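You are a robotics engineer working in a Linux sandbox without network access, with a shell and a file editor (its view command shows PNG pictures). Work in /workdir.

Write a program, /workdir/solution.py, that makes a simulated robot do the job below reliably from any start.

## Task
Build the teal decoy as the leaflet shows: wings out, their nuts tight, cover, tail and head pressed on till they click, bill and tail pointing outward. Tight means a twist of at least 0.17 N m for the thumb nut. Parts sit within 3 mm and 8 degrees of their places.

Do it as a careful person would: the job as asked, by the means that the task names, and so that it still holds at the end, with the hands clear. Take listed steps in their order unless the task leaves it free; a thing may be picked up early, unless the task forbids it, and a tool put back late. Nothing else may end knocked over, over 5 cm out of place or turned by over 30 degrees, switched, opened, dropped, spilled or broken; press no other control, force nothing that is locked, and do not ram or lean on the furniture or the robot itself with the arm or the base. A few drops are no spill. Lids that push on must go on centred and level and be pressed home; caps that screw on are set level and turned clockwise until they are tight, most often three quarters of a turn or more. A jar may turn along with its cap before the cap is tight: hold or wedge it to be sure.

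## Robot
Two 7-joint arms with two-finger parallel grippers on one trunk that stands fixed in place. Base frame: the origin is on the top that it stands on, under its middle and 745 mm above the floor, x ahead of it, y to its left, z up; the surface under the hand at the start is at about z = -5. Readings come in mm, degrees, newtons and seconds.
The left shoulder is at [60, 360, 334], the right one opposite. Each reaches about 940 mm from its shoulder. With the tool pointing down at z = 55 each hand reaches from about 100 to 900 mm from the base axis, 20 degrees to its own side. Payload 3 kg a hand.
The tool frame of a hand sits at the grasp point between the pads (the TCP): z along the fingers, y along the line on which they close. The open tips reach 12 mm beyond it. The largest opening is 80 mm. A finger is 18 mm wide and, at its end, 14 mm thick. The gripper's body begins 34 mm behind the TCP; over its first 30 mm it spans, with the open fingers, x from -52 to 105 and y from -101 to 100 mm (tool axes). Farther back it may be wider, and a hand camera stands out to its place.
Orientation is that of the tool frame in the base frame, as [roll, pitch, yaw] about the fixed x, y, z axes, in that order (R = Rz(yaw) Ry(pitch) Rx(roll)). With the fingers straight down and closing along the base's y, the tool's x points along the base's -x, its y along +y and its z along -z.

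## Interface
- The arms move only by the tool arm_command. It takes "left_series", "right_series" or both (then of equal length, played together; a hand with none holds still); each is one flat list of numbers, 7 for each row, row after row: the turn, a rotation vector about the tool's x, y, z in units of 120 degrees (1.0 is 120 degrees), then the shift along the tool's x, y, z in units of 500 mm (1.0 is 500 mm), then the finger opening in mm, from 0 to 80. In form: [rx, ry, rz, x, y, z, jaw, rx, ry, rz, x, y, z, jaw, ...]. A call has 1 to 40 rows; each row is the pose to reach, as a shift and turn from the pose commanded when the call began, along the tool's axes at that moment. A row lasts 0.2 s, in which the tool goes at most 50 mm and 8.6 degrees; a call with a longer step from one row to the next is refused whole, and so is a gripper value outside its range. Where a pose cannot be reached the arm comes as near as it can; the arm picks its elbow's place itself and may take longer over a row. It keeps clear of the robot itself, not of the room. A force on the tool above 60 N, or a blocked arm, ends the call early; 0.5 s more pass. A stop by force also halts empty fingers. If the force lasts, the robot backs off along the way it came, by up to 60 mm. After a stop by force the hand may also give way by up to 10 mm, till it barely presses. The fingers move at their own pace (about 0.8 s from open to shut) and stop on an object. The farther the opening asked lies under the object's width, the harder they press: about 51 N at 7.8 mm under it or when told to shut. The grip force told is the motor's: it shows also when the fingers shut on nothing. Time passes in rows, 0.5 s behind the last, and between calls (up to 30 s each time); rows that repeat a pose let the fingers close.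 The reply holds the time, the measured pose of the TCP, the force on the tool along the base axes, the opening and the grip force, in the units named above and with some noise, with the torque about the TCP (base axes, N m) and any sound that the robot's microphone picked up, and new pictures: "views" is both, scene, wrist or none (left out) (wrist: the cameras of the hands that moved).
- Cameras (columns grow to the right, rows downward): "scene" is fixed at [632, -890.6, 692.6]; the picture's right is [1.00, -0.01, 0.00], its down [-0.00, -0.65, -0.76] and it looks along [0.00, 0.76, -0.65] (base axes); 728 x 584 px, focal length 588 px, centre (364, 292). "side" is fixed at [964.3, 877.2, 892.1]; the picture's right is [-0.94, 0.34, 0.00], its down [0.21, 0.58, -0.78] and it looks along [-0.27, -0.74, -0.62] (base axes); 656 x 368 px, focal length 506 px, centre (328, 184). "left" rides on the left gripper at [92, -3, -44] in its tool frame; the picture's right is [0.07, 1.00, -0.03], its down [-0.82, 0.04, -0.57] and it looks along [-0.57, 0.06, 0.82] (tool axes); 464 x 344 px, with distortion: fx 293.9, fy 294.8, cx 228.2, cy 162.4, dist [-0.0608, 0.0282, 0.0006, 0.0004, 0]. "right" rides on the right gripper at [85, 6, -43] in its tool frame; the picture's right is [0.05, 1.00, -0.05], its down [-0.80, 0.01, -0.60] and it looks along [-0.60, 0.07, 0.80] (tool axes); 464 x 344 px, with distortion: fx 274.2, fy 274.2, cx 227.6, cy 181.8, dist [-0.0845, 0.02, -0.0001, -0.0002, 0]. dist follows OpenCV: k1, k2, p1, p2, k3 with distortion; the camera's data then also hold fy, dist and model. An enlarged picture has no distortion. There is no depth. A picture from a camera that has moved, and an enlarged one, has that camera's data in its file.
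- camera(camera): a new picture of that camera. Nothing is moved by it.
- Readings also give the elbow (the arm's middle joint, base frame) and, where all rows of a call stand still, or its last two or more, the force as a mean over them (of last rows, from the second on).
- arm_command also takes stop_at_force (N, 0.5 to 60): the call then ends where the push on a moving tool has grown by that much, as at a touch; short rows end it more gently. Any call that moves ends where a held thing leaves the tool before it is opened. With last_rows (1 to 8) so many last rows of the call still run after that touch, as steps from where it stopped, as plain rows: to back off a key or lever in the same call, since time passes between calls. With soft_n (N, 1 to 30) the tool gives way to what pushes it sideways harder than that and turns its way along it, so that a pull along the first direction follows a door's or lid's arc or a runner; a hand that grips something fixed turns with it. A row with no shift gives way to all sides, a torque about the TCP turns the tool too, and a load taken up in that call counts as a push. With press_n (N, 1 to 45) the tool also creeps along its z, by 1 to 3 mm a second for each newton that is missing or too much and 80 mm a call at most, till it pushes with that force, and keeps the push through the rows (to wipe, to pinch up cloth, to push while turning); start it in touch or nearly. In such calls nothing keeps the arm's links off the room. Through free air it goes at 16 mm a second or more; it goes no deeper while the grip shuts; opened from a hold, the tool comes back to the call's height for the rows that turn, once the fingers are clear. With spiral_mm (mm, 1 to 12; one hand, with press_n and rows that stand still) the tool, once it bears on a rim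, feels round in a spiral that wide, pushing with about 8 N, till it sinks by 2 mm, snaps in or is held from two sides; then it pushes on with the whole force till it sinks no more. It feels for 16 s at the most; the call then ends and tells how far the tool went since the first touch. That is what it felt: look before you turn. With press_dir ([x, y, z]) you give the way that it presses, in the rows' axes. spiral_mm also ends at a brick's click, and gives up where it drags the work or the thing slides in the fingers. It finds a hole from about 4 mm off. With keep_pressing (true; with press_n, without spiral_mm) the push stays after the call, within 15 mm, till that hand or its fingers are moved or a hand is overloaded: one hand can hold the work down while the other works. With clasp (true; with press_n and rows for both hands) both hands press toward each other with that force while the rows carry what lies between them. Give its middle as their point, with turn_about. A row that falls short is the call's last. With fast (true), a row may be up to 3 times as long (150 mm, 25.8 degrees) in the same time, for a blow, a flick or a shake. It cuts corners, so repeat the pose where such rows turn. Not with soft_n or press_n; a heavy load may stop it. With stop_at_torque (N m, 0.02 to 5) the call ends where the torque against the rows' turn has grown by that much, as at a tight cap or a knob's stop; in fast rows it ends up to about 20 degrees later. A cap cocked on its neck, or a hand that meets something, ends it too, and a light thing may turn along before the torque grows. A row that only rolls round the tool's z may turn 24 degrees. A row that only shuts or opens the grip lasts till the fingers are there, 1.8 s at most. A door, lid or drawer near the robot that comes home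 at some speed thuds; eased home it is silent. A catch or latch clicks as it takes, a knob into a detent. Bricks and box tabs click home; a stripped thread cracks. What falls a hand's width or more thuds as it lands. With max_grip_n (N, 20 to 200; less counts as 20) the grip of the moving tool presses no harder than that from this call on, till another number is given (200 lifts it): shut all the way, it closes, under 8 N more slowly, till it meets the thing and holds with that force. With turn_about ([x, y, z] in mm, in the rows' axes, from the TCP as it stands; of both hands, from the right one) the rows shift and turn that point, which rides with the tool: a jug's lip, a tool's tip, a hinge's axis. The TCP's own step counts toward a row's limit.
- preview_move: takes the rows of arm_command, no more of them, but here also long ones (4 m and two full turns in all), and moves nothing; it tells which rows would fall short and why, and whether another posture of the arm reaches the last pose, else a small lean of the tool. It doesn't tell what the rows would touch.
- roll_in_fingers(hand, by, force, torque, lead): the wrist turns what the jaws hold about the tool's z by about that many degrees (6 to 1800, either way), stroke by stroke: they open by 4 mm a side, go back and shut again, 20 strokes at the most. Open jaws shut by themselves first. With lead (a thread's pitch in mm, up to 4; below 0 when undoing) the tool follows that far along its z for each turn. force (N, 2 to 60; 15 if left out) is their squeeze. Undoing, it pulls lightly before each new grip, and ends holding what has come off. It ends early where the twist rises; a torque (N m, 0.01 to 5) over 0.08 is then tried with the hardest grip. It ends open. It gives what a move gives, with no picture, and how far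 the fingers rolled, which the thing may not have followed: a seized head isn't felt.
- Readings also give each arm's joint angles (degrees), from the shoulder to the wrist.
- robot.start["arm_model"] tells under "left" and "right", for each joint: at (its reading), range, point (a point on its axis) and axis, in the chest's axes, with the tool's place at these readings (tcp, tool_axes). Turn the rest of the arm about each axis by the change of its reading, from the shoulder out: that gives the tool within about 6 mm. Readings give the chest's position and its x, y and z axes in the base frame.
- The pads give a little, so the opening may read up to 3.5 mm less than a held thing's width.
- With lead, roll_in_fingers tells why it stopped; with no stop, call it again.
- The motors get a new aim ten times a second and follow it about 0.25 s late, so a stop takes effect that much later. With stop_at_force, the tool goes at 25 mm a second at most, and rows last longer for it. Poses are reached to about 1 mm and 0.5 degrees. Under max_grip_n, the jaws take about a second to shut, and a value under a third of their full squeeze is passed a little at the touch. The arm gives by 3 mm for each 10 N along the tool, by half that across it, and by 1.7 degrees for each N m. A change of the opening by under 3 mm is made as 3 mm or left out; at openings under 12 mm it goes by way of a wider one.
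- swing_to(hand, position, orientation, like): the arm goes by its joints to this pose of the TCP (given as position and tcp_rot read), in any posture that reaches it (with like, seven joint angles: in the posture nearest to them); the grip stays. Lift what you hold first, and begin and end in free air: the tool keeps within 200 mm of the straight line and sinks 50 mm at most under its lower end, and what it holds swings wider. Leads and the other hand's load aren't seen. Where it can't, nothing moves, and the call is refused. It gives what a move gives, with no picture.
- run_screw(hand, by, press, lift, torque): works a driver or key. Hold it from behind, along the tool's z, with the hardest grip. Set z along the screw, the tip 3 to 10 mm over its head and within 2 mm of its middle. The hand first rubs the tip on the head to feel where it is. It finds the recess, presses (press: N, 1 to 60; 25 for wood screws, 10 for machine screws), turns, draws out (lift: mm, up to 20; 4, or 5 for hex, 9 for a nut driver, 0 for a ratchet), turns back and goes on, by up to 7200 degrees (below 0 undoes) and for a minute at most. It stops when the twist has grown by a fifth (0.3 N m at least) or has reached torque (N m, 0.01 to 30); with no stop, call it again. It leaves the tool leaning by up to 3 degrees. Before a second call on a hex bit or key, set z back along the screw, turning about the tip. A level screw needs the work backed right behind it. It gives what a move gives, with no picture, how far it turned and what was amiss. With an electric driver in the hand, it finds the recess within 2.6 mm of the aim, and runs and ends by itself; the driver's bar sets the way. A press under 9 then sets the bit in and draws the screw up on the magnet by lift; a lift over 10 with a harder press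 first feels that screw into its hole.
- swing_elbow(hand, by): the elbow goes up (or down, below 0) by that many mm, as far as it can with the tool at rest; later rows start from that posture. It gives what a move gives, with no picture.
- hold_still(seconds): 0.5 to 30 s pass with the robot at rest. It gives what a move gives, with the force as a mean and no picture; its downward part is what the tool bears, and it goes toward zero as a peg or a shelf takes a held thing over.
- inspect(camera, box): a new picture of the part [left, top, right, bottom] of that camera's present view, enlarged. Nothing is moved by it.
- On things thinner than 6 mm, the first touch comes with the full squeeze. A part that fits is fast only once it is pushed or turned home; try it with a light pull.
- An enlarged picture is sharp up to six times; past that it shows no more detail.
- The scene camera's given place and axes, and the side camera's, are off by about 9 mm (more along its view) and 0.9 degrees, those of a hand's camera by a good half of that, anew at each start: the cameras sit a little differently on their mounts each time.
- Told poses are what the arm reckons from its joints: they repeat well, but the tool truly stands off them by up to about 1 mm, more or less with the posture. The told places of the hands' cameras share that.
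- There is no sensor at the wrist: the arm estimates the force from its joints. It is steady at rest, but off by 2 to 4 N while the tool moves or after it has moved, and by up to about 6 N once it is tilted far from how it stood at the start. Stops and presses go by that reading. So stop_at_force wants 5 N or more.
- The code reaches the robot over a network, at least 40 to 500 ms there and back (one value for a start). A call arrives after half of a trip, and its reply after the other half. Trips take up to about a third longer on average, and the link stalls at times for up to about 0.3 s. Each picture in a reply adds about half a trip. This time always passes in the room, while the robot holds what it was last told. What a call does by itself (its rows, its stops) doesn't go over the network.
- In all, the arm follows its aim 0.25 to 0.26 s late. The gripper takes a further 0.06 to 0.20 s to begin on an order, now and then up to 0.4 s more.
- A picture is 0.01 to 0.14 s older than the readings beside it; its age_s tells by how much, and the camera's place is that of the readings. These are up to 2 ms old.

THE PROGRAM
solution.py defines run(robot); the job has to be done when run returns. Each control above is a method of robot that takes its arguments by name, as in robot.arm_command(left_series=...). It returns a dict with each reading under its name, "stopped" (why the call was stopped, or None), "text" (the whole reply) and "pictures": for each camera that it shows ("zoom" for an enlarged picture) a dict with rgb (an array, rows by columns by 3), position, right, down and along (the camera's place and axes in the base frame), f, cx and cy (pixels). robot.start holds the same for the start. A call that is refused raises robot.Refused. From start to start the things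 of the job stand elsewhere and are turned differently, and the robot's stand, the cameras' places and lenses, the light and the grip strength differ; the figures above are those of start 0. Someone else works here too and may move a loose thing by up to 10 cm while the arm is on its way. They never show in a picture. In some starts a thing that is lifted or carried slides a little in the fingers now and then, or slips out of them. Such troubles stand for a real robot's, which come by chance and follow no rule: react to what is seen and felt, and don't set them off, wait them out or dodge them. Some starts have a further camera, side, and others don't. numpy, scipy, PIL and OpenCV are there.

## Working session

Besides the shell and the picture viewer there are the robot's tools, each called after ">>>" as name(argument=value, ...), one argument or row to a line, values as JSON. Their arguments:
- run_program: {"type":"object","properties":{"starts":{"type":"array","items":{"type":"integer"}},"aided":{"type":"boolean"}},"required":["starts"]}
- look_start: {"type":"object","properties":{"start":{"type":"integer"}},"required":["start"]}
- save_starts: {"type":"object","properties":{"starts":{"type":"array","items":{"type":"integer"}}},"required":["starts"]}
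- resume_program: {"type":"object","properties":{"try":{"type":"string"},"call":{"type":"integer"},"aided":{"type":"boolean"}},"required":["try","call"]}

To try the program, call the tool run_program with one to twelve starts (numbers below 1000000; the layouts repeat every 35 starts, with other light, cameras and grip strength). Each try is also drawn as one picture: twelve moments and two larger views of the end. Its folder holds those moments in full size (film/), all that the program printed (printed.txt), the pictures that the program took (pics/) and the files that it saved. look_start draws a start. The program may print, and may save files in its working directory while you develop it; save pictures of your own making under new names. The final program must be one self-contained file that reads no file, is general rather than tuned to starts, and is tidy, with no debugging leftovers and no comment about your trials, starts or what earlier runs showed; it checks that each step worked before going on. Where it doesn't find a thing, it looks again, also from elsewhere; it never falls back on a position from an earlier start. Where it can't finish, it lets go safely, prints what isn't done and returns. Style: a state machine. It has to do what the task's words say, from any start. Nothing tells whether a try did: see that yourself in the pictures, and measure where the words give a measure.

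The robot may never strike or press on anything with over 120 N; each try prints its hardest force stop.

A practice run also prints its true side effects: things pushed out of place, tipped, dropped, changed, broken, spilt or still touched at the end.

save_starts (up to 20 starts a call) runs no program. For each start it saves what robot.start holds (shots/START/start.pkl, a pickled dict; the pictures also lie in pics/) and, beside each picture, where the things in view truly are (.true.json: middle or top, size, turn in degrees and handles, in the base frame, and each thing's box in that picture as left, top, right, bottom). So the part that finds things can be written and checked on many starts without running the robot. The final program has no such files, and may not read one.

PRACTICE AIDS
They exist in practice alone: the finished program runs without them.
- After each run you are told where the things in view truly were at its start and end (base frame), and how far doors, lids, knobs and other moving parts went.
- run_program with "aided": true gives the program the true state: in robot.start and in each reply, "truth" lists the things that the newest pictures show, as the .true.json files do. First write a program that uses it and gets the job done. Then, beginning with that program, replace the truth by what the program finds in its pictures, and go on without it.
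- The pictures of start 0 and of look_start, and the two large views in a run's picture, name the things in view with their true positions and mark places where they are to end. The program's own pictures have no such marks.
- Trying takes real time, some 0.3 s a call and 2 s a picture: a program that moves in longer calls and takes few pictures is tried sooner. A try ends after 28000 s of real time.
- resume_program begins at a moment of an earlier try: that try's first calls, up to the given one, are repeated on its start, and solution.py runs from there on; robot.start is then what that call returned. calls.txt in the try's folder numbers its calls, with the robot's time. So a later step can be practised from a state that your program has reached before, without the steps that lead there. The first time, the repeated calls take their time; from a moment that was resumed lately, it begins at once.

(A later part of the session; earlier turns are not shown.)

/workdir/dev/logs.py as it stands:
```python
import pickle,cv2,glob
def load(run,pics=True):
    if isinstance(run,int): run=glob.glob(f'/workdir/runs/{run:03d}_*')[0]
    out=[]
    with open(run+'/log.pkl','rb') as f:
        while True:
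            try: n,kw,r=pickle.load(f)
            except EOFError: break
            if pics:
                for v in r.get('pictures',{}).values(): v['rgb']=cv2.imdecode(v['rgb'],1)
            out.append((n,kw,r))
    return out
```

```bash
cd /workdir && cat src/h_job.py
```

```text
# ---------------------------------------------------------------- the state machine

State = enum.Enum('State', 'SURVEY CHOOSE EXAMINE PLAN SHOVE PICK HAND_OVER SET_ASIDE ALIGN SEAT PRESS SCREW TIGHTEN '
                           'CHECK REVIEW RECOVER SEARCH GIVE_UP DONE')
PATIENCE = 8   # troubles with one part before the job is given up
ROUNDS = 4     # tries at making a part fast once it is on its peg


class Job:
    """Each state is the method of that name; it gives the next state or raises Trouble."""

    def __init__(self, robot):
        self.robot, self.rig = robot, Rig(robot)
        self.bench = self.rig.bench
        self.leaflet = carry(shift(345), leaflet_shape(90).skin(15))   # all that it may cover, until it is seen
        self.bench.fixtures = self.leaflet
        self.part, self.arm = None, None     # the part in work and the arm that puts it on
        self.holds, self.goal = [], None     # what is left of the plan, and the part's pose on the body
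        self.aside = False                   # whether the part only goes to a free spot for now
        self.cramped = None                  # the part that it is taken out of the way of
        self.height, self.rounds = 0.0, 0    # how far the part has still to go down, and the tries at that
        self.troubles = collections.Counter()
        self.fumbles = 0                     # troubles since the part was picked up or put on
        self.not_there = collections.defaultdict(list)   # where each part was looked for in vain

    def run(self):
        state = State.SURVEY
        while state is not State.DONE:
            try:
                state = getattr(self, state.name.lower())()
            except (Trouble, self.robot.Refused) as trouble:
                print('Trouble:', trouble)
                self.troubles[self.part] += 1
                self.fumbles += 1
                state = State.RECOVER if self.troubles[self.part] <= PATIENCE else State.GIVE_UP

    def survey(self):
        """Finds the body, calibrates the cameras and the kit's size on it, and finds everything else."""
        rig, bench = self.rig, self.bench
        scan = self.scan()
        bench.body = Chart(scan, 0).guesses(bench.hull, [Z], range(-20, 11, 6), 1 - footprint([]))[0]
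        views, glances = showing(scan, carry(bench.body, circle(40)), 0.9), []
        for arm in rig.arms[::-1]:
            rig.park(bench.other(arm))
            views += rig.circle(arm, bench.hull, bench.body @ shift(z=20), carry(bench.body, rectangle(-80, 80, -40, 40, 10)),
                                ((330, 15), (170, 35), (240, 50), (320, 40), (180, 45)))
            rig.travel(arm, arm.vantage((220, 0, 100), 500, -150 * SIDE[arm.name], 50))
            glances.append(rig.view(arm))
        ways = [bench.body @ turn(Z, a) for a in (0, 180)]
        guess = max(ways, key=lambda T: sum(fit(bench.hull, T, [v], spread(6, 6, 0.5, 2), 14)[1] for v in views))
        bench.body, merit, scale = calibrate(bench.hull, guess, views)
        print('   calibrated %.2f %.3f' % (merit, scale), bench.body[:3, 3])  # DEV
        if merit < 0.56 - 0.04 * self.troubles[None]:
            for arm in rig.arms:
                arm.mount[:] = np.eye(4)
            raise Trouble('the body is not found')
        bench.hull, bench.parts, bench.table = bench.hull.scaled(scale), kit(scale), bench.body[2, 3] - DECK * scale
        T, merit, _ = best(fit(leaflet_shape(), shift(290, y, bench.table) @ turn(Z, yaw), glances, spread(30, 1, 1, 6), 30)
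                           for y in range(-80, 81, 40) for yaw in (-10, 0, 10))
        if merit > 0.55:
            self.leaflet = carry(T, leaflet_shape(5).skin(10))
        self.find_parts(scan)
        return State.CHOOSE

    def scan(self):
        """Views of the whole table, from other stations after each trouble."""
        aside = (0, 0, 15, -15, 30)[self.troubles[self.part] % 5]
        return [view for arm in self.rig.arms for view in self.rig.scan(arm, aside)]

    def find_parts(self, scan):
        """Finds the loose parts, the large ones first; the one in work may have fallen anywhere and any way up."""
        bench, chart = self.bench, Chart(scan, self.bench.table)
        loose = sorted(bench.waiting(), key=lambda p: (p is self.part, -p.shape.radius))
        for part in loose:
            part.pose = None
        for part in loose:
            things = bench.things()
            vain = around(self.not_there[part][-2:], 20)
            found = chart.find(part, part.ups, bench.levels, things, 1 - (footprint(things) | vain))
            if found[1] < 0.55 and part is self.part:
                odd = chart.find(part, part.any_ups, bench.levels, things, 1 - (footprint(things[:1]) | vain))
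                T, merit = chart.find(part, part.any_ups, [bench.body[2, 3] + 4], things, footprint(things[:1]) & ~vain)
                found = best([found, odd, (T, 0.8 * merit)])
            part.pose = found[0] if found[1] > 0.2 else None
            print('   found', part.name, '%.2f' % found[1], carry(found[0], part.shape.middle), '%.0f' % lean(found[0][:3, 2]))  # DEV
        boards, bench.spots = chart.ground(bench.things())
        bench.fixtures = np.vstack([self.leaflet, boards])

    def choose(self):
        """Takes up the next part, or first one that the next wing would cover."""
        bench = self.bench
        waiting = bench.waiting()
        if not waiting:
            return State.REVIEW
        later = [part for part in waiting[1:] if 'wing' in waiting[0].name and self.troubles[part] < PATIENCE / 2]
        self.part = next(filter(bench.threatened, later), waiting[0])
        self.aside, self.cramped = False, None
        if self.part.pose is None:
            self.not_there.clear()
            raise Trouble(f'the {self.part.name} is not found')
        return State.EXAMINE

    def examine(self):
        """Looks at the part closely from two sides, or three, to learn just how it lies."""
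        rig, bench, part = self.rig, self.bench, self.part
        middle, things = carry(part.pose, part.shape.middle), bench.things(part.shape)
        arm = rig.free_arm(middle)
        arm.jaw = 80
        looks = rig.circle(arm, part.shape, part.pose, carry(part.pose, part.shape.corners),
                           ((200, 35), (200, 45), (200, 25)))
        views = [next(looks), next(looks)]
        T, merit = fit_part(part, part.pose, views, things)
        if merit < 0.6:
            print('   doubtful %.2f' % merit, carry(T, part.shape.middle), '%.1f' % lean(T[:3, 2]))  # DEV
            views.append(next(looks))
            guesses = Chart(views, bench.table).guesses(part.shape, part.any_ups, bench.levels, around([middle], 25), 20)
            T, merit = best(fit_part(part, guess, views, things) for guess in [T, *guesses])
        print('   examined %.2f' % merit, carry(T, part.shape.middle), '%.1f' % lean(T[:3, 2]))  # DEV
        if merit < 0.5:
            self.not_there[part].append(middle)
            raise Trouble(f'the {part.name} is not where it was')
        part.pose, self.not_there[part] = T, []
        return State.PLAN

    def plan(self):
        """Chooses the holds that bring the part to its place or, failing that, to a better spot."""
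        bench, part = self.bench, self.part
        pose = None if bench.holder(part) else part.pose
        due = part is bench.waiting()[0]
        direct = due and not self.aside and bench.plan(part, pose)
        detour = not direct and bench.plan_aside(part, pose, self.cramped)
        self.holds, self.aside = direct or detour or due and bench.plan(part, pose, handovers=2), bool(detour)
        if self.holds:
            print('   plan', self.aside, [(h.arm.name, round(h.cost, 1), round(h.room, 1), None if h.pose is None else round(lean(-(h.pose @ h.grasp.pose)[:3, 2]))) for h in self.holds])  # DEV
            return self.onward() if pose is None else State.PICK
        if pose is None:
            raise Trouble(f'there is no way to go on with the {part.name} in the hand')
        neighbour = not self.cramped and bench.in_the_way(part)
        if not neighbour:
            return State.SHOVE
        self.part, self.cramped = neighbour, part
        return State.EXAMINE

    def shove(self):
        """Shoves a part that the hands cannot get round out into the open."""
        rig, part = self.rig, self.part
        shove = self.bench.plan_shove(part)
        self.troubles[part] += 1
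        if not shove or self.troubles[part] > PATIENCE:
            raise Trouble(f'there is no way to handle the {part.name}')
        arm, above, behind, end = shove
        rig.make_room(arm, behind[:3, 3])
        arm.grip(0)
        rig.travel(arm, above)
        if arm.feel(behind, 6) < 6:
            arm.feel(shift(z=1) @ end @ invert(behind) @ arm.pose, 6, step=4)
        arm.glide(frame(8 * unit((behind - end)[:3, 3]) + 10 * Z) @ arm.pose)
        return State.RECOVER

    def onward(self):
        """The state for the next hold of the plan, now that the present one is taken."""
        del self.holds[0]
        return State.HAND_OVER if len(self.holds) > 1 else State.SET_ASIDE if self.aside else State.ALIGN

    def pick(self):
        """Takes the part up, after a last look from just above it."""
        rig, bench, part, (_, arm, grasp, pose, room) = self.rig, self.bench, self.part, self.holds[0]
        grasp.cost += 1
        rig.make_room(arm, pose[:3, 3])
        arm.jaw = min(80, grasp.width + 6 + min(room, 10))
        rig.travel(arm, pose @ grasp.pose @ shift(z=-STANDOFF))
        view = rig.look(arm, carry(pose, part.shape.corners))
        T, merit, _ = fit(part.shape, pose, [view], spread(1.5, 0.3, 0.2, 1), 4, bench.things(part.shape))
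        print('   last look %.2f' % merit, twist_between(pose, T) * [1, 1, 1, 57, 57, 57])  # DEV
        if merit < 0.45:
            raise Trouble(f'the {part.name} is not where it was')
        rig.take(arm, part, grasp, T)
        self.arm, self.fumbles = arm, 0
        lifts = (step for step in (30 * Z - 15 * arm.pose[:3, 2], 25 * Z) if bench.leeway(arm, step).min() > 1)
        rig.lift(arm, frame(next(lifts, 10 * Z)) @ arm.pose)
        return self.onward()

    def hand_over(self):
        """Passes the part to the other hand, which takes it from another side."""
        rig, part, (_, taker, grasp, pose, _) = self.rig, self.part, self.holds[0]
        giver = self.bench.holder(part)
        rig.park(taker)
        rig.travel(giver, pose @ giver.grasp.pose)
        taker.jaw = grasp.width + 10
        rig.travel(taker, pose @ grasp.pose @ shift(z=-70))
        T = rig.gauge(part, False)
        if room_between(giver.grasp, grasp) < 0.5:
            raise Trouble(f'the {part.name} has slid in the fingers')
        rig.take(taker, part, grasp, T)
        rig.let_go(giver, 70)
        rig.park(giver)
        return self.onward()

    def set_aside(self):
        """Puts the part down on a free spot."""
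        rig, part, (_, arm, grasp, pose, _) = self.rig, self.part, self.holds[0]
        rig.make_room(arm, pose[:3, 3])
        target = pose @ grasp.pose
        rig.travel(arm, shift(z=30) @ target)
        if arm.feel(shift(z=-BOARD - 10) @ target, 6) < 2:
            arm.glide(shift(z=30) @ target)
            self.bench.spots[cdist(self.bench.spots[:, :2], [pose[:2, 3]])[:, 0] < 80, 3] = 0
            raise Trouble(f'nothing bears the {part.name} there')
        part.pose = arm.pose @ invert(grasp.pose)
        rig.let_go(arm)
        self.troubles[part] += 1
        return State.CHOOSE if self.troubles[part] <= PATIENCE else State.GIVE_UP

    def align(self):
        """Holds the part just over its place, as both cameras see it."""
        rig, bench, part, (_, arm, grasp, pose, _) = self.rig, self.bench, self.part, self.holds[0]
        self.arm, self.goal = arm, invert(bench.body) @ pose
        rig.make_room(arm, pose[:3, 3], 300)
        hover = shift(z=part.depth + 28) @ pose
        rig.travel(arm, hover @ arm.grasp.pose)
        bench.other(arm).jaw = 80
        rig.face(bench.other(arm), part.shape, hover, 330, 65 - 10 * (self.fumbles % 3), [arm.pose @ arm.camera])
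        rig.gauge(part, True)
        if max(gap(grasp.pose, arm.grasp.pose)) > 2 and not bench.seats(part, [(arm, arm.grasp)]):
            raise Trouble(f'the {part.name} has slid in the fingers')
        arm.glide(shift(z=part.depth + 24) @ bench.body @ self.goal @ arm.grasp.pose)
        return State.SEAT

    def seated(self):
        """The tool's pose with the part home."""
        return self.bench.body @ self.goal @ self.arm.grasp.pose

    def seat(self):
        """Lowers the part into its pocket or onto its peg by feel, and pushes it on while it cannot turn."""
        rig, part, arm, target = self.rig, self.part, self.arm, self.seated()
        enough = 2 if part.fastening == 'rest' else part.depth - 1.8
        arm.heard, tare = '', arm.force
        self.height = rig.lower(arm, target, enough)
        if self.height >= enough:
            rig.lift(arm, shift(z=part.depth + 24 - self.height) @ arm.pose)
            raise Trouble(f'the {part.name} does not go into its place')
        if part.fastening == 'screw':
            rig.park(self.bench.other(arm))
        part.pose, part.mounted, self.fumbles, self.rounds = self.bench.body @ self.goal, True, 0, 0
        if part.fastening == 'screw':
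            return State.SCREW
        if part.fastening == 'click':
            arm.part, centred = None, np.linalg.norm(carry(arm.grasp.pose, 7 * Z)[:2]) < 8
            part.fast = arm.bear_down(target, tare, 18 if centred else 8)
            if centred and arm.pose[2, 3] < target[2, 3] + 6:
                part.fast = arm.bear_down(target, tare, 46)
        rig.let_go(arm)
        return State.CHECK

    def press(self):
        """Presses on top of the part with the shut fingers until it clicks."""
        rig, part = self.rig, self.part
        skin = part.shape.skin(1.5)
        crown = skin[np.linalg.norm(skin[:, :2], axis=1) < 8, 2].max() * Z
        home = carry(self.bench.body @ self.goal, crown)
        above = shift(*carry(part.pose, crown)[:2], home[2] + 22)
        arm = self.arm = rig.free_arm(home)
        arm.jaw, arm.heard = 0, ''
        rig.travel(arm, *[above @ turn(Y, 180 - slant) @ turn(Z, roll) @ shift(z=-TIP)
                          for slant in (0, 8, 16) for roll in (0, 60, -60)])
        tare, target = arm.force, frame(home, arm.pose[:3, :3]) @ shift(z=-TIP)
        arm.feel(shift(z=-27) @ arm.pose)
        print('   top at %.1f' % (arm.pose - target)[2, 3])  # DEV
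        part.fast |= arm.bear_down(target, tare, 49)
        arm.glide(shift(z=STANDOFF) @ arm.pose)
        return State.CHECK

    def straddle(self):
        """Brings an open hand over the nut on its stud; gives the poses in which the other could wedge."""
        hold, wedges = self.bench.plan_twist(self.part)
        if not hold:
            raise Trouble(f'the {self.part.name} is out of reach')
        self.arm, self.goal = hold.arm, self.part.goals[0]
        self.arm.grasp, self.arm.jaw = hold.grasp, hold.grasp.width + 12
        self.rig.park(self.bench.other(self.arm))
        self.rig.travel(self.arm, shift(z=30) @ self.seated())
        return wedges

    def screw(self):
        """Runs the nut down its stud with a light grip until it is snug."""
        if not self.arm.part:
            self.straddle()
            self.arm.feel(shift(z=self.height) @ self.seated(), step=4)
        arm, turns = self.arm, self.height / PITCH
        arm.part = None
        for _ in range(8):
            rolled, snug = arm.roll(720, 18, SNUG)
            turns -= rolled / 360
            print('   turns %.1f' % turns, arm.pose[:3, 3] - self.seated()[:3, 3])  # DEV
            if snug or turns < -2:
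                break
            arm.glide(frame(self.seated()[:3, 3] + max(turns - 0.5, 0) * PITCH * Z, arm.pose[:3, :3]))
        arm.glide(shift(z=STANDOFF) @ arm.pose)
        return State.CHECK

    def tighten(self):
        """Twists the nut with the full grip until it is well past tight, while the other hand wedges the decoy."""
        wedges = self.straddle()
        arm, other, part = self.arm, self.bench.other(self.arm), self.part
        other.grip(0)
        wedging = next(filter(None, (self.bench.route(other, T @ shift(z=-30)) for T in wedges)), None)
        print('   wedged', bool(wedging))  # DEV
        if wedging:
            other.sweep(wedging)
            other.feel(wedging[-1] @ shift(z=30), 6, step=4)
        arm.feel(self.seated(), step=4)
        stroke, excess = (STROKE, 0.12) if wedging else (STROKE / 3, 0.05)
        _, part.fast = arm.roll(stroke, 60, TIGHT + excess / self.rounds)
        if wedging:
            other.glide(other.pose @ shift(z=-30))
            self.rig.park(other)
        arm.glide(shift(z=STANDOFF) @ arm.pose)
        return State.CHECK if part.fast else State.SCREW

    def check(self):
        """Makes sure by eye that the part sits in its place, and has it pressed or turned on until it is fast."""
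        part = self.part
        seen = self.rig.sight_mounted(self.arm, part, 40 - 12 * (self.fumbles % 3))
        on_body = invert(self.bench.body) @ part.pose
        self.goal = min(part.goals, key=lambda goal: gap(goal, on_body)[1])
        self.height, angle = gap(self.goal, on_body)
        if seen and self.height < 2.5 and angle < 7.5 and (part.fast or self.rounds == ROUNDS):
            return State.CHOOSE
        if not seen or part.fastening == 'rest' or self.height > part.depth + 2 or angle > 20:
            part.mounted = self.fumbles < 2
            raise Trouble(f'the {part.name} is not seen in its place')
        askew = part.fastening == 'click' and abs(heading(on_body[:, 0] @ self.goal)) > 5
        if askew and not part.fast and self.troubles[part] < PATIENCE / 2:
            self.troubles[part] += 1
            part.mounted = False
            return State.PLAN
        self.rounds += 1
        if self.rounds > ROUNDS:
            return State.GIVE_UP
        return State.PRESS if part.fastening == 'click' else State.SCREW if self.height > 1.5 else State.TIGHTEN

    def review(self):
        """Takes the hands away from the finished decoy."""
        for arm in self.rig.arms:
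            self.rig.park(arm)
        doubts = [part.name for part in self.bench.parts if not part.fast]
        print('In place, but not found to be fast: ' + ', '.join(doubts) if doubts else 'The decoy is built.')
        return State.DONE

    def recover(self):
        """After any trouble: finds the body anew, and goes on with the part if it is still in a hand."""
        rig, bench = self.rig, self.bench
        if not bench.parts:
            return State.SURVEY
        for arm in rig.arms:
            arm.confirm_hold()
            if not arm.part and arm.width > arm.jaw + 3:
                arm.grip(arm.width + 10)
        arm = rig.free_arm(bench.body[:3, 3])
        rig.park(arm)
        arm.jaw = 80
        shape = bench.assembly()[0]
        views = list(rig.circle(arm, shape, bench.body, carry(bench.body, circle(200)), ((400, 15), (400, 30), (400, 30))))
        guesses = [bench.body] + Chart(views, bench.table).guesses(shape, [Z], [bench.table], 1 - footprint([]), 3)
        fits = [fit(shape, T @ turn(Z, a), views, spread(4, 0.5, 0.05, 2), 8, count=500) for T in guesses for a in (0, 180)]
        T, merit, _ = best(fits)
        print('   body anew', np.array([f[1] for f in fits]), twist_between(bench.body, T) * [1, 1, 1, 57, 57, 57])  # DEV
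        if merit < 0.43 - 0.04 * self.troubles[self.part]:
            raise Trouble('the body is not found')
        bench.move_body(T)
        if not bench.holder(self.part):
            return State.CHECK if self.part.mounted else State.SEARCH
        self.aside = self.aside or self.fumbles > 2
        return State.PLAN

    def search(self):
        """Looks the table over again."""
        self.find_parts(self.scan())
        return State.CHOOSE

    def give_up(self):
        """Puts down what is held, takes the hands away and tells what is left to do."""
        print('Not done:', ', '.join(p.name for p in self.bench.parts or kit(1) if p is self.part or not p.mounted))
        for step, arm in itertools.product((self.rig.put_down, self.rig.park), self.rig.arms):
            try:
                step(arm)
            except (Trouble, self.robot.Refused) as trouble:
                print('Trouble:', trouble)
        return State.DONE


def run(robot):
    Job(robot).run()
```

>>> run_program(
  starts=[59,63,64,66,68,69,130,89],
)

```text
start 59: the program ran to its end; ended at 1653 s after 506 calls; force stops 0; side effects: none; picture: runs/027_start59/film.png
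truly, at the start (base frame, mm): teal decoy body middle [602.0, -12.0, 44.0], turned 172.0 degrees; decoy battery pack middle [651.0, 367.0, 36.0], turned -179.0 degrees; wing motor middle [697.0, 230.0, 30.0], turned 112.0 degrees; remote receiver middle [726.0, 275.0, 25.0], turned 112.0 degrees; decoy wing middle [715.0, -377.0, 10.0], turned -53.0 degrees; decoy wing middle [555.0, -262.0, 17.0], turned -168.0 degrees; back cover middle [612.0, 307.0, 20.0], turned 74.0 degrees; thumb nut middle [570.0, -377.0, 17.0], turned 161.0 degrees; thumb nut middle [719.0, -205.0, 4.0], turned 72.0 degrees; decoy tail middle [493.0, 313.0, 23.0], turned 45.0 degrees; decoy head middle [532.0, 217.0, 39.0], turned -88.0 degrees; orange t-shirt middle [548.0, 642.0, 25.0], its own corners (two of the hem, then the upper outer ends) [[593.0, 514.0, -1.0], [565.0, 740.0, -1.0], [455.0, 636.0, 1.0], [504.0, 564.0, -2.0]], the middle of its top edge [470.0, 667.0, 10.0], 18% lying open; wing board middle [587.0, -289.0, 7.0], turned 99.0 degrees; decoy leaflet middle [211.0, -25.0, 130.0], turned 85.0 degrees
truly, at the end (base frame, mm): teal decoy body middle [602.0, -13.0, 44.0], turned 168.0 degrees; decoy battery pack middle [627.0, -19.0, 49.0], turned 169.0 degrees; wing motor middle [594.0, -12.0, 54.0], turned 169.0 degrees; remote receiver middle [566.0, -6.0, 59.0], turned 169.0 degrees; decoy wing middle [579.0, -123.0, 73.0], turned 168.0 degrees; decoy wing middle [625.0, 96.0, 73.0], turned 168.0 degrees; back cover middle [601.0, -13.0, 70.0], turned 169.0 degrees; thumb nut middle [601.0, -56.0, 87.0], turned 14.0 degrees; thumb nut middle [617.0, 26.0, 87.0], turned -55.0 degrees; decoy tail middle [496.0, 8.0, 74.0], turned 168.0 degrees; decoy head middle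 [700.0, -34.0, 90.0], turned 168.0 degrees; orange t-shirt middle [548.0, 642.0, 25.0], its own corners (two of the hem, then the upper outer ends) [[593.0, 514.0, -1.0], [565.0, 740.0, -1.0], [455.0, 636.0, 1.0], [504.0, 564.0, -2.0]], the middle of its top edge [470.0, 667.0, 10.0], 18% lying open; wing board middle [591.0, -292.0, 7.0], turned 100.0 degrees; orange parts board middle [603.0, 286.0, 3.0], turned 97.0 degrees
troubles 1 | The decoy is built. | real 1629 cpu 234 MB 374

start 63: the program ran to its end; ended at 1512 s after 455 calls; force stops 0; side effects: none; picture: runs/027_start63/film.png
truly, at the start (base frame, mm): teal decoy body middle [513.0, -6.0, 43.0], turned -19.0 degrees; decoy battery pack middle [732.0, 249.0, 36.0], turned 15.0 degrees; wing motor middle [651.0, 169.0, 30.0], turned 28.0 degrees; remote receiver middle [715.0, 224.0, 25.0], turned 21.0 degrees; decoy wing middle [554.0, -404.0, 9.0], turned -172.0 degrees; decoy wing middle [551.0, -212.0, 15.0], turned -96.0 degrees; back cover middle [637.0, 256.0, 20.0], turned 97.0 degrees; thumb nut middle [667.0, -210.0, 15.0], turned -142.0 degrees; thumb nut middle [698.0, -374.0, 15.0], turned 154.0 degrees; decoy tail middle [524.0, 343.0, 23.0], turned -159.0 degrees; decoy head middle [517.0, 182.0, 23.0], turned -145.0 degrees; orange parts board middle [612.0, 264.0, 3.0], turned 79.0 degrees; wing board middle [576.0, -286.0, 5.0], turned 95.0 degrees
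truly, at the end (base frame, mm): teal decoy body middle [513.0, -9.0, 43.0], turned -22.0 degrees; decoy battery pack middle [490.0, 1.0, 47.0], turned -22.0 degrees; wing motor middle [521.0, -12.0, 53.0], turned 158.0 degrees; remote receiver middle [546.0, -23.0, 58.0], turned -22.0 degrees; decoy wing middle [555.0, 93.0, 71.0], turned -22.0 degrees; decoy wing middle [472.0, -111.0, 71.0], turned -22.0 degrees; back cover middle [514.0, -9.0, 69.0], turned 158.0 degrees; thumb nut middle [522.0, 32.0, 85.0], turned 123.0 degrees; thumb nut middle [491.0, -45.0, 85.0], turned 55.0 degrees; decoy tail middle [611.0, -49.0, 72.0], turned -22.0 degrees; decoy head middle [421.0, 28.0, 88.0], turned -22.0 degrees; orange t-shirt middle [564.0, 663.0, 24.0], its own corners (two of the hem, then the upper outer ends) [[605.0, 534.0, -2.0], [583.0, 761.0, -2.0], [471.0, 660.0, 0.0], [518.0, 587.0, -2.0]], the middle of its top edge [487.0, 690.0, 9.0], 18% lying open; wing board middle [576.0, -286.0, 5.0], turned 95.0 degrees; orange parts board middle [612.0, 264.0, 3.0], turned 79.0 degrees
truly, parts that move: brown card box inner wall turns from 90 (shut) to 0 (open) degrees: -0 at the start, -0 to -0 on the way, -0 at the end; brown card box front wall turns from 90 (shut) to 0 (open) degrees: -0 at the start, -0 to -0 on the way, -0 at the end; brown card box wall top turns from 90 (shut) to 0 (open) degrees: -0 at the start, -0 to -0 on the way, -0 at the end
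troubles 0 | The decoy is built. | real 1459 cpu 141 MB 360

start 64: the program ran to its end; ended at 1611 s after 481 calls; force stops 0; side effects: none; picture: runs/027_start64/film.png
truly, at the start (base frame, mm): teal decoy body middle [488.0, -17.0, 38.0], turned -173.0 degrees; decoy battery pack middle [743.0, 212.0, 18.0], turned -115.0 degrees; wing motor middle [666.0, 231.0, 25.0], turned -130.0 degrees; remote receiver middle [656.0, 332.0, 20.0], turned 159.0 degrees; decoy wing middle [501.0, -309.0, 10.0], turned -85.0 degrees; decoy wing middle [566.0, -173.0, 6.0], turned -170.0 degrees; back cover middle [601.0, 299.0, 15.0], turned 115.0 degrees; thumb nut middle [624.0, -250.0, 10.0], turned -8.0 degrees; thumb nut middle [678.0, -299.0, 10.0], turned -153.0 degrees; decoy tail middle [495.0, 387.0, 18.0], turned 2.0 degrees; decoy head middle [526.0, 190.0, 9.0], turned 156.0 degrees; orange parts board middle [592.0, 318.0, -3.0], turned 84.0 degrees; wing board middle [564.0, -237.0, 0.0], turned 88.0 degrees
truly, at the end (base frame, mm): teal decoy body middle [487.0, -18.0, 38.0], turned -177.0 degrees; decoy battery pack middle [513.0, -17.0, 42.0], turned -177.0 degrees; wing motor middle [479.0, -18.0, 48.0], turned -177.0 degrees; remote receiver middle [451.0, -20.0, 53.0], turned 3.0 degrees; decoy wing middle [492.0, -129.0, 67.0], turned -178.0 degrees; decoy wing middle [482.0, 94.0, 67.0], turned -178.0 degrees; back cover middle [486.0, -18.0, 64.0], turned 3.0 degrees; thumb nut middle [492.0, 25.0, 80.0], turned 110.0 degrees; thumb nut middle [496.0, -59.0, 80.0], turned 25.0 degrees; decoy tail middle [380.0, -23.0, 67.0], turned -177.0 degrees; decoy head middle [587.0, -13.0, 83.0], turned -177.0 degrees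; orange t-shirt middle [592.0, 691.0, 19.0], its own corners (two of the hem, then the upper outer ends) [[628.0, 560.0, -7.0], [616.0, 788.0, -8.0], [500.0, 692.0, -5.0], [543.0, 617.0, -8.0]], the middle of its top edge [517.0, 721.0, 4.0], 18% lying open; orange parts board middle [592.0, 318.0, -3.0], turned 84.0 degrees; wing board middle [564.0, -237.0, 0.0], turned 88.0 degrees
troubles 1 | The decoy is built. | real 1444 cpu 84 MB 363

start 66: the program ran to its end; ended at 2404 s after 713 calls; force stops 0; side effects: none; picture: runs/027_start66/film.png
truly, at the start (base frame, mm): teal decoy body middle [487.0, -5.0, 44.0], turned -63.0 degrees; decoy battery pack middle [713.0, 204.0, 18.0], turned 93.0 degrees; wing motor middle [641.0, 289.0, 31.0], turned 147.0 degrees; remote receiver middle [603.0, 198.0, 26.0], turned -160.0 degrees; decoy wing middle [578.0, -372.0, 8.0], turned -34.0 degrees; decoy wing middle [604.0, -229.0, 14.0], turned -154.0 degrees; back cover middle [563.0, 272.0, 20.0], turned -46.0 degrees; thumb nut middle [687.0, -301.0, 15.0], turned -1.0 degrees; thumb nut middle [742.0, -377.0, 4.0], turned 1.0 degrees; decoy tail middle [466.0, 337.0, 24.0], turned -144.0 degrees; decoy head middle [444.0, 204.0, 27.0], turned -57.0 degrees; wing board middle [606.0, -278.0, 5.0], turned 77.0 degrees; orange parts board middle [564.0, 285.0, 3.0], turned 93.0 degrees; decoy leaflet middle [199.0, -12.0, 129.0], turned 92.0 degrees
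truly, at the end (base frame, mm): teal decoy body middle [505.0, 66.0, 44.0], turned -176.0 degrees; decoy battery pack middle [532.0, 67.0, 49.0], turned -176.0 degrees; wing motor middle [497.0, 65.0, 54.0], turned 4.0 degrees; remote receiver middle [468.0, 63.0, 59.0], turned 4.0 degrees; decoy wing middle [514.0, -47.0, 73.0], turned -176.0 degrees; decoy wing middle [497.0, 178.0, 73.0], turned -176.0 degrees; back cover middle [504.0, 65.0, 71.0], turned -176.0 degrees; thumb nut middle [516.0, 24.0, 87.0], turned 72.0 degrees; thumb nut middle [510.0, 109.0, 87.0], turned -146.0 degrees; decoy tail middle [397.0, 58.0, 74.0], turned -176.0 degrees; decoy head middle [606.0, 73.0, 90.0], turned -176.0 degrees; orange t-shirt middle [510.0, 665.0, 24.0], its own corners (two of the hem, then the upper outer ends) [[562.0, 540.0, -2.0], [522.0, 764.0, -2.0], [418.0, 655.0, 0.0], [471.0, 586.0, -2.0]], the middle of its top edge [431.0, 686.0, 9.0], 18% lying open; orange parts board middle [565.0, 287.0, 3.0], turned 93.0 degrees; wing board middle [606.0, -278.0, 5.0], turned 77.0 degrees
troubles 5 | The decoy is built. | real 2091 cpu 209 MB 400

start 68: the program ran to its end; ended at 1495 s after 448 calls; force stops 0; side effects: none; picture: runs/027_start68/film.png
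truly, at the start (base frame, mm): teal decoy body middle [544.0, 29.0, 41.0], turned -158.0 degrees; decoy battery pack middle [684.0, 252.0, 34.0], turned -162.0 degrees; wing motor middle [648.0, 403.0, 28.0], turned -31.0 degrees; remote receiver middle [684.0, 425.0, 10.0], turned -178.0 degrees; decoy wing middle [588.0, -310.0, 12.0], turned 165.0 degrees; decoy wing middle [515.0, -170.0, 10.0], turned -85.0 degrees; back cover middle [581.0, 335.0, 17.0], turned 137.0 degrees; thumb nut middle [742.0, -197.0, 12.0], turned -39.0 degrees; thumb nut middle [725.0, -115.0, 12.0], turned -120.0 degrees; decoy tail middle [469.0, 355.0, 21.0], turned -51.0 degrees; decoy head middle [501.0, 236.0, 37.0], turned -164.0 degrees; orange parts board middle [562.0, 315.0, -1.0], turned 102.0 degrees; wing board middle [616.0, -228.0, 2.0], turned 102.0 degrees
truly, at the end (base frame, mm): teal decoy body middle [544.0, 28.0, 41.0], turned -160.0 degrees; decoy battery pack middle [570.0, 37.0, 45.0], turned 20.0 degrees; wing motor middle [536.0, 25.0, 51.0], turned -160.0 degrees; remote receiver middle [509.0, 16.0, 56.0], turned 20.0 degrees; decoy wing middle [584.0, -79.0, 70.0], turned -160.0 degrees; decoy wing middle [505.0, 135.0, 70.0], turned -160.0 degrees; back cover middle [543.0, 28.0, 68.0], turned 20.0 degrees; thumb nut middle [536.0, 71.0, 84.0], turned 126.0 degrees; thumb nut middle [567.0, -9.0, 84.0], turned -27.0 degrees; decoy tail middle [442.0, -10.0, 71.0], turned -159.0 degrees; decoy head middle [640.0, 64.0, 87.0], turned -160.0 degrees; orange t-shirt middle [483.0, 686.0, 20.0], its own corners (two of the hem, then the upper outer ends) [[540.0, 564.0, -6.0], [490.0, 786.0, -6.0], [391.0, 672.0, -3.0], [447.0, 605.0, -6.0]], the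 middle of its top edge [403.0, 703.0, 6.0], 18% lying open; orange parts board middle [562.0, 315.0, -1.0], turned 102.0 degrees
troubles 1 | The decoy is built. | real 1398 cpu 107 MB 370

start 69: the program ran to its end; ended at 1464 s after 446 calls; force stops 0; side effects: none; picture: runs/027_start69/film.png
truly, at the start (base frame, mm): teal decoy body middle [580.0, 52.0, 39.0], turned -161.0 degrees; decoy battery pack middle [556.0, 440.0, 31.0], turned -14.0 degrees; wing motor middle [604.0, 341.0, 25.0], turned 137.0 degrees; remote receiver middle [646.0, 382.0, 20.0], turned -47.0 degrees; decoy wing middle [546.0, -294.0, 8.0], turned 125.0 degrees; decoy wing middle [464.0, -187.0, 8.0], turned -68.0 degrees; back cover middle [523.0, 377.0, 14.0], turned -37.0 degrees; thumb nut middle [627.0, -177.0, 9.0], turned 135.0 degrees; thumb nut middle [654.0, -232.0, 9.0], turned -25.0 degrees; decoy tail middle [444.0, 465.0, 18.0], turned -38.0 degrees; decoy head middle [418.0, 371.0, 21.0], turned -4.0 degrees; orange parts board middle [525.0, 414.0, -4.0], turned 83.0 degrees; wing board middle [545.0, -197.0, -1.0], turned 107.0 degrees
truly, at the end (base frame, mm): teal decoy body middle [579.0, 54.0, 39.0], turned -164.0 degrees; decoy battery pack middle [605.0, 61.0, 43.0], turned -164.0 degrees; wing motor middle [571.0, 51.0, 49.0], turned 16.0 degrees; remote receiver middle [543.0, 43.0, 54.0], turned -164.0 degrees; decoy wing middle [609.0, -57.0, 68.0], turned -165.0 degrees; decoy wing middle [548.0, 165.0, 68.0], turned -165.0 degrees; back cover middle [578.0, 53.0, 66.0], turned -164.0 degrees; thumb nut middle [598.0, 14.0, 82.0], turned 57.0 degrees; thumb nut middle [575.0, 98.0, 82.0], turned -156.0 degrees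; decoy tail middle [472.0, 23.0, 69.0], turned -164.0 degrees; decoy head middle [678.0, 82.0, 86.0], turned -164.0 degrees; orange parts board middle [525.0, 414.0, -4.0], turned 83.0 degrees; orange t-shirt middle [427.0, 777.0, 18.0], its own corners (two of the hem, then the upper outer ends) [[487.0, 655.0, -8.0], [433.0, 876.0, -8.0], [336.0, 761.0, -6.0], [393.0, 695.0, -9.0]], the middle of its top edge [347.0, 792.0, 3.0], 18% lying open
truly, parts that move: brown card box lid flap turns from 90 (shut) to 0 (open) degrees: -0 at the start, -0 to -0 on the way, -0 at the end; brown card box right back ear turns from 90 (shut) to 0 (open) degrees: 0 at the start, 0 to 0 on the way, 0 at the end; brown card box right side turns from 90 (shut) to 0 (open) degrees: -0 at the start, -0 to -0 on the way, -0 at the end
troubles 1 | The decoy is built. | real 1420 cpu 104 MB 358

start 130: the program ran to its end; ended at 1061 s after 429 calls; force stops 0; side effects: td battery on the floor; picture: runs/027_start130/film.png
truly, at the start (base frame, mm): teal decoy body middle [529.0, 39.0, 47.0], turned -172.0 degrees; decoy battery pack middle [676.0, 353.0, 26.0], turned 169.0 degrees; wing motor middle [590.0, 195.0, 32.0], turned -109.0 degrees; remote receiver middle [604.0, 224.0, 27.0], turned 67.0 degrees; decoy wing middle [531.0, -330.0, 18.0], turned 144.0 degrees; decoy wing middle [496.0, -178.0, 18.0], turned -107.0 degrees; back cover middle [537.0, 274.0, 21.0], turned -107.0 degrees; thumb nut middle [728.0, -335.0, 10.0], turned -80.0 degrees; thumb nut middle [625.0, -287.0, 18.0], turned -50.0 degrees; decoy tail middle [423.0, 306.0, 25.0], turned 178.0 degrees; decoy head middle [512.0, 166.0, 22.0], turned -178.0 degrees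; orange parts board middle [524.0, 286.0, 3.0], turned 92.0 degrees; wing board middle [553.0, -235.0, 7.0], turned 102.0 degrees
truly, at the end (base frame, mm): teal decoy body middle [529.0, 39.0, 47.0], turned -172.0 degrees; decoy battery pack middle [531.0, 1000.0, -728.0], turned 149.0 degrees; wing motor middle [590.0, 195.0, 32.0], turned -109.0 degrees; remote receiver middle [604.0, 224.0, 27.0], turned 67.0 degrees; decoy wing middle [531.0, -330.0, 18.0], turned 144.0 degrees; decoy wing middle [496.0, -178.0, 18.0], turned -107.0 degrees; back cover middle [537.0, 274.0, 21.0], turned -107.0 degrees; thumb nut middle [728.0, -335.0, 10.0], turned -80.0 degrees; thumb nut middle [625.0, -287.0, 18.0], turned -50.0 degrees; decoy tail middle [423.0, 306.0, 25.0], turned 178.0 degrees; decoy head middle [512.0, 166.0, 22.0], turned -178.0 degrees; orange t-shirt middle [464.0, 665.0, 25.0], its own corners (two of the hem, then the upper outer ends) [[518.0, 541.0, -1.0], [474.0, 765.0, -1.0], [372.0, 654.0, 1.0], [426.0, 585.0, -2.0]], the middle of its top edge [385.0, 685.0, 10.0], 18% lying open; orange parts board middle [524.0, 286.0, 3.0], turned 92.0 degrees; wing board middle [553.0, -235.0, 7.0], turned 102.0 degrees
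troubles 9 | Not done: battery, motor, receiver, cover, right wing, left wing, right nut, left nut, tail, head | real 1412 cpu 596 MB 371

start 89: the simulator could not run this start; take another
```

```bash
cd /workdir && python3 dev/sum.py 027; echo; head -60 runs/027_start130/out.txt
```

```text
== 027_start130
  cal 0.69 found 0.09 exam 0.27 last 0.76 body -1.00 held -1.00 check -1.00 | handovers 1 asides 0 shoves 0 doubtful 2 presses 0 screws 0
   PICK battery  #67 t=163 -> the battery slipped out of the left hand
   HAND_OVER battery  #125 t=293 -> the battery slipped out of the left hand
   CHOOSE battery  #170 t=372 -> the battery is not found
   EXAMINE battery  #211 t=468 -> the battery is not where it was
   EXAMINE battery  #260 t=612 -> the battery is not where it was
   CHOOSE battery  #307 t=746 -> the battery is not found
   CHOOSE battery  #346 t=838 -> the battery is not found
   CHOOSE battery  #386 t=930 -> the battery is not found
   CHOOSE battery  #427 t=1026 -> the battery is not found
== 027_start59
  cal 0.65 found 0.44 exam 0.65 last 0.11 body 0.45 held 0.57 check 0.48 | handovers 0 asides 1 shoves 1 doubtful 0 presses 1 screws 2
   PICK motor  #101 t=256 -> the motor is not where it was
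   tighten  right nut  #372 t=1124 wedged True rose ['10.0'] body turned -1.3
   tighten  left nut  #428 t=1444 wedged True rose ['2.0'] body turned -1.3
== 027_start63
  cal 0.64 found 0.52 exam 0.69 last 0.58 body 0.49 held 0.59 check 0.49 | handovers 1 asides 1 shoves 1 doubtful 0 presses 1 screws 2
   tighten  right nut  #321 t=982 wedged True rose ['15.0'] body turned -0.6
   tighten  left nut  #365 t=1264 wedged True rose ['19.0'] body turned -1.0
== 027_start64
  cal 0.69 found 0.54 exam 0.74 last 0.04 body 0.51 held 0.64 check 0.62 | handovers 1 asides 2 shoves 0 doubtful 0 presses 1 screws 2
   PICK right nut  #272 t=766 -> the right nut is not where it was
   tighten  right nut  #344 t=1092 wedged True rose ['10.0'] body turned -1.6
   tighten  left nut  #384 t=1353 wedged True rose ['10.0'] body turned -0.4
== 027_start66
  cal 0.71 found 0.48 exam 0.68 last 0.04 body 0.06 held 0.58 check 0.58 | handovers 2 asides 0 shoves 2 doubtful 0 presses 1 screws 3
   PICK battery  #73 t=199 -> the battery is not where it was
   PICK right nut  #298 t=840 -> the right nut slipped out of the right hand
   CHECK right nut  #374 t=1217 -> the body is not where it was
   CHECK right nut  #409 t=1379 -> the body is not where it was
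   PICK left nut  #443 t=1497 -> the left nut slipped out of the right hand
   tighten  right nut  #390 t=1271 wedged True NOT ['45.0'] body turned 0.0
   tighten  right nut  #425 t=1430 wedged True rose ['2.0'] body turned -1.7
   tighten  left nut  #521 t=1842 wedged True rose ['28.0'] body turned 0.2
== 027_start68
  cal 0.67 found 0.48 exam 0.61 last 0.12 body 0.50 held 0.57 check 0.55 | handovers 0 asides 2 shoves 0 doubtful 0 presses 1 screws 2
   PICK right wing  #220 t=576 -> the right wing is not where it was
   tighten  right nut  #333 t=1007 wedged True rose ['2.0'] body turned -0.9
   tighten  left nut  #373 t=1285 wedged True rose ['10.0'] body turned 0.1
== 027_start69
  cal 0.64 found 0.48 exam 0.63 last 0.63 body 0.49 held 0.63 check 0.55 | handovers 1 asides 0 shoves 0 doubtful 1 presses 1 screws 2
   PICK head  #354 t=1284 -> the head slipped out of the left hand
   tighten  right nut  #264 t=851 wedged True rose ['15.0'] body turned -2.3
   tighten  left nut  #307 t=1143 wedged True rose ['7.0'] body turned 0.2
== 027_start89
  cal 0.70 found 0.18 exam 0.23 last 0.79 body 0.51 held 0.63 check 0.51 | handovers 0 asides 0 shoves 0 doubtful 1 presses 1 screws 0
   CHECK right wing  #200 t=537 -> the right wing is not seen in its place
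   CHECK right wing  #213 t=578 -> the right wing is not seen in its place
   CHECK right wing  #226 t=622 -> the right wing is not seen in its place
   CHOOSE right wing  #270 t=699 -> the right wing is not found
   EXAMINE right wing  #308 t=784 -> the right wing is not where it was

SURVEY   #2 t=0
   calibrated 0.69 1.039 [528.06  39.36  63.86]
   found right wing 0.74 [ 530.85 -330.32   17.49] 1
   found left wing 0.77 [ 495.39 -177.74   17.49] 1
   found cover 0.72 [536.41 274.27  21.87] 2
   found head 0.61 [511.82 166.11  22.35] 84
   found tail 0.70 [423.17 306.32  24.94] 1
   found battery 0.64 [675.95 352.77  26.82] 0
   found motor 0.53 [589.65 195.36  31.78] 2
   found receiver 0.63 [603.77 224.18  27.14] 179
   found right nut 0.71 [ 625.65 -286.74   17.27] 1
   found left nut 0.48 [ 728.77 -334.91    9.38] 89
CHOOSE   #63 t=122
EXAMINE battery  #63 t=122
   examined 0.84 [676.26 353.    26.57] 0.2
PLAN battery  #67 t=163
   plan False [('left', 0.3, 40.0, 0), ('left', 0.9, 4.9, 0)]
PICK battery  #67 t=163
   last look 0.83 [ 0.01  0.02  0.   -0.02 -0.1  -0.1 ]
   took 28.4 28.9 [ 1.7  0.8 -1.6] [0.93 0.57]
      [73 arm_command] stopped in row 2 (left hand): the held thing left the tool; the commanded pose is now the measured one
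Trouble: the battery slipped out of the left hand
RECOVER battery  #73 t=173
   body anew [0.62 0.41 0.62 0.41 0.62 0.41 0.41 0.62] [-0.29 -0.1  -0.08  0.   -0.01  0.09]
SEARCH battery  #81 t=197
   found right wing 0.73 [ 530.69 -330.24   17.67] 1
   found left wing 0.75 [ 495.33 -177.54   17.46] 1
   found cover 0.72 [536.53 274.55  21.87] 2
   found head 0.61 [511.92 166.3   22.5 ] 84
   found tail 0.70 [423.29 306.49  25.4 ] 1
   found motor 0.53 [589.24 195.56  33.2 ] 2
   found receiver 0.64 [603.77 224.41  27.52] 179
   found right nut 0.71 [ 625.43 -286.67   17.68] 1
   found left nut 0.49 [ 728.41 -334.75    9.88] 89
   found battery 0.67 [679.58 349.54  17.58] 78
CHOOSE battery  #115 t=241
EXAMINE battery  #115 t=241
   examined 0.80 [679.09 349.26  18.2 ] 77.9
PLAN battery  #119 t=281
   plan False [('left', 0.8, 11.2, 3), ('right', 2.1, 4.3, 48), ('right', 2.1, 4.3, 5)]
PICK battery  #119 t=281
   last look 0.76 [-0.14  0.04  0.17  0.01 -0.18  0.12]
   took 29.0 28.9 [ 0.6  1.  -2.2] [0.74 0.48]
   lifted [ 0.  -0.4 -0.3]
HAND_OVER battery  #125 t=293
      [127 arm_command] stopped in row 5 (left hand): the held thing left the tool; the commanded pose is now the measured one
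Trouble: the battery slipped out of the left hand
RECOVER battery  #127 t=298
      [128 arm_command] heard: thud, thud, thud
   body anew [0.61 0.4  0.61 0.4  0.61 0.4  0.4  0.61] [ 0.14 -0.03 -0.11  0.   -0.01  0.02]
SEARCH battery  #136 t=327
   found right wing 0.76 [ 530.65 -330.19   17.22] 1
   found left wing 0.75 [ 495.29 -177.41   17.22] 1
   found cover 0.70 [536.88 274.32  21.4 ] 4
   found head 0.59 [511.99 166.    22.16] 84
   found tail 0.69 [423.33 306.3   25.28] 1
   found motor 0.56 [589.37 195.16  32.22] 1
   found receiver 0.65 [603.84 224.26  27.67] 179
   found right nut 0.73 [ 625.33 -286.69   17.68] 2
   found left nut 0.49 [ 728.34 -334.84    9.54] 90
```

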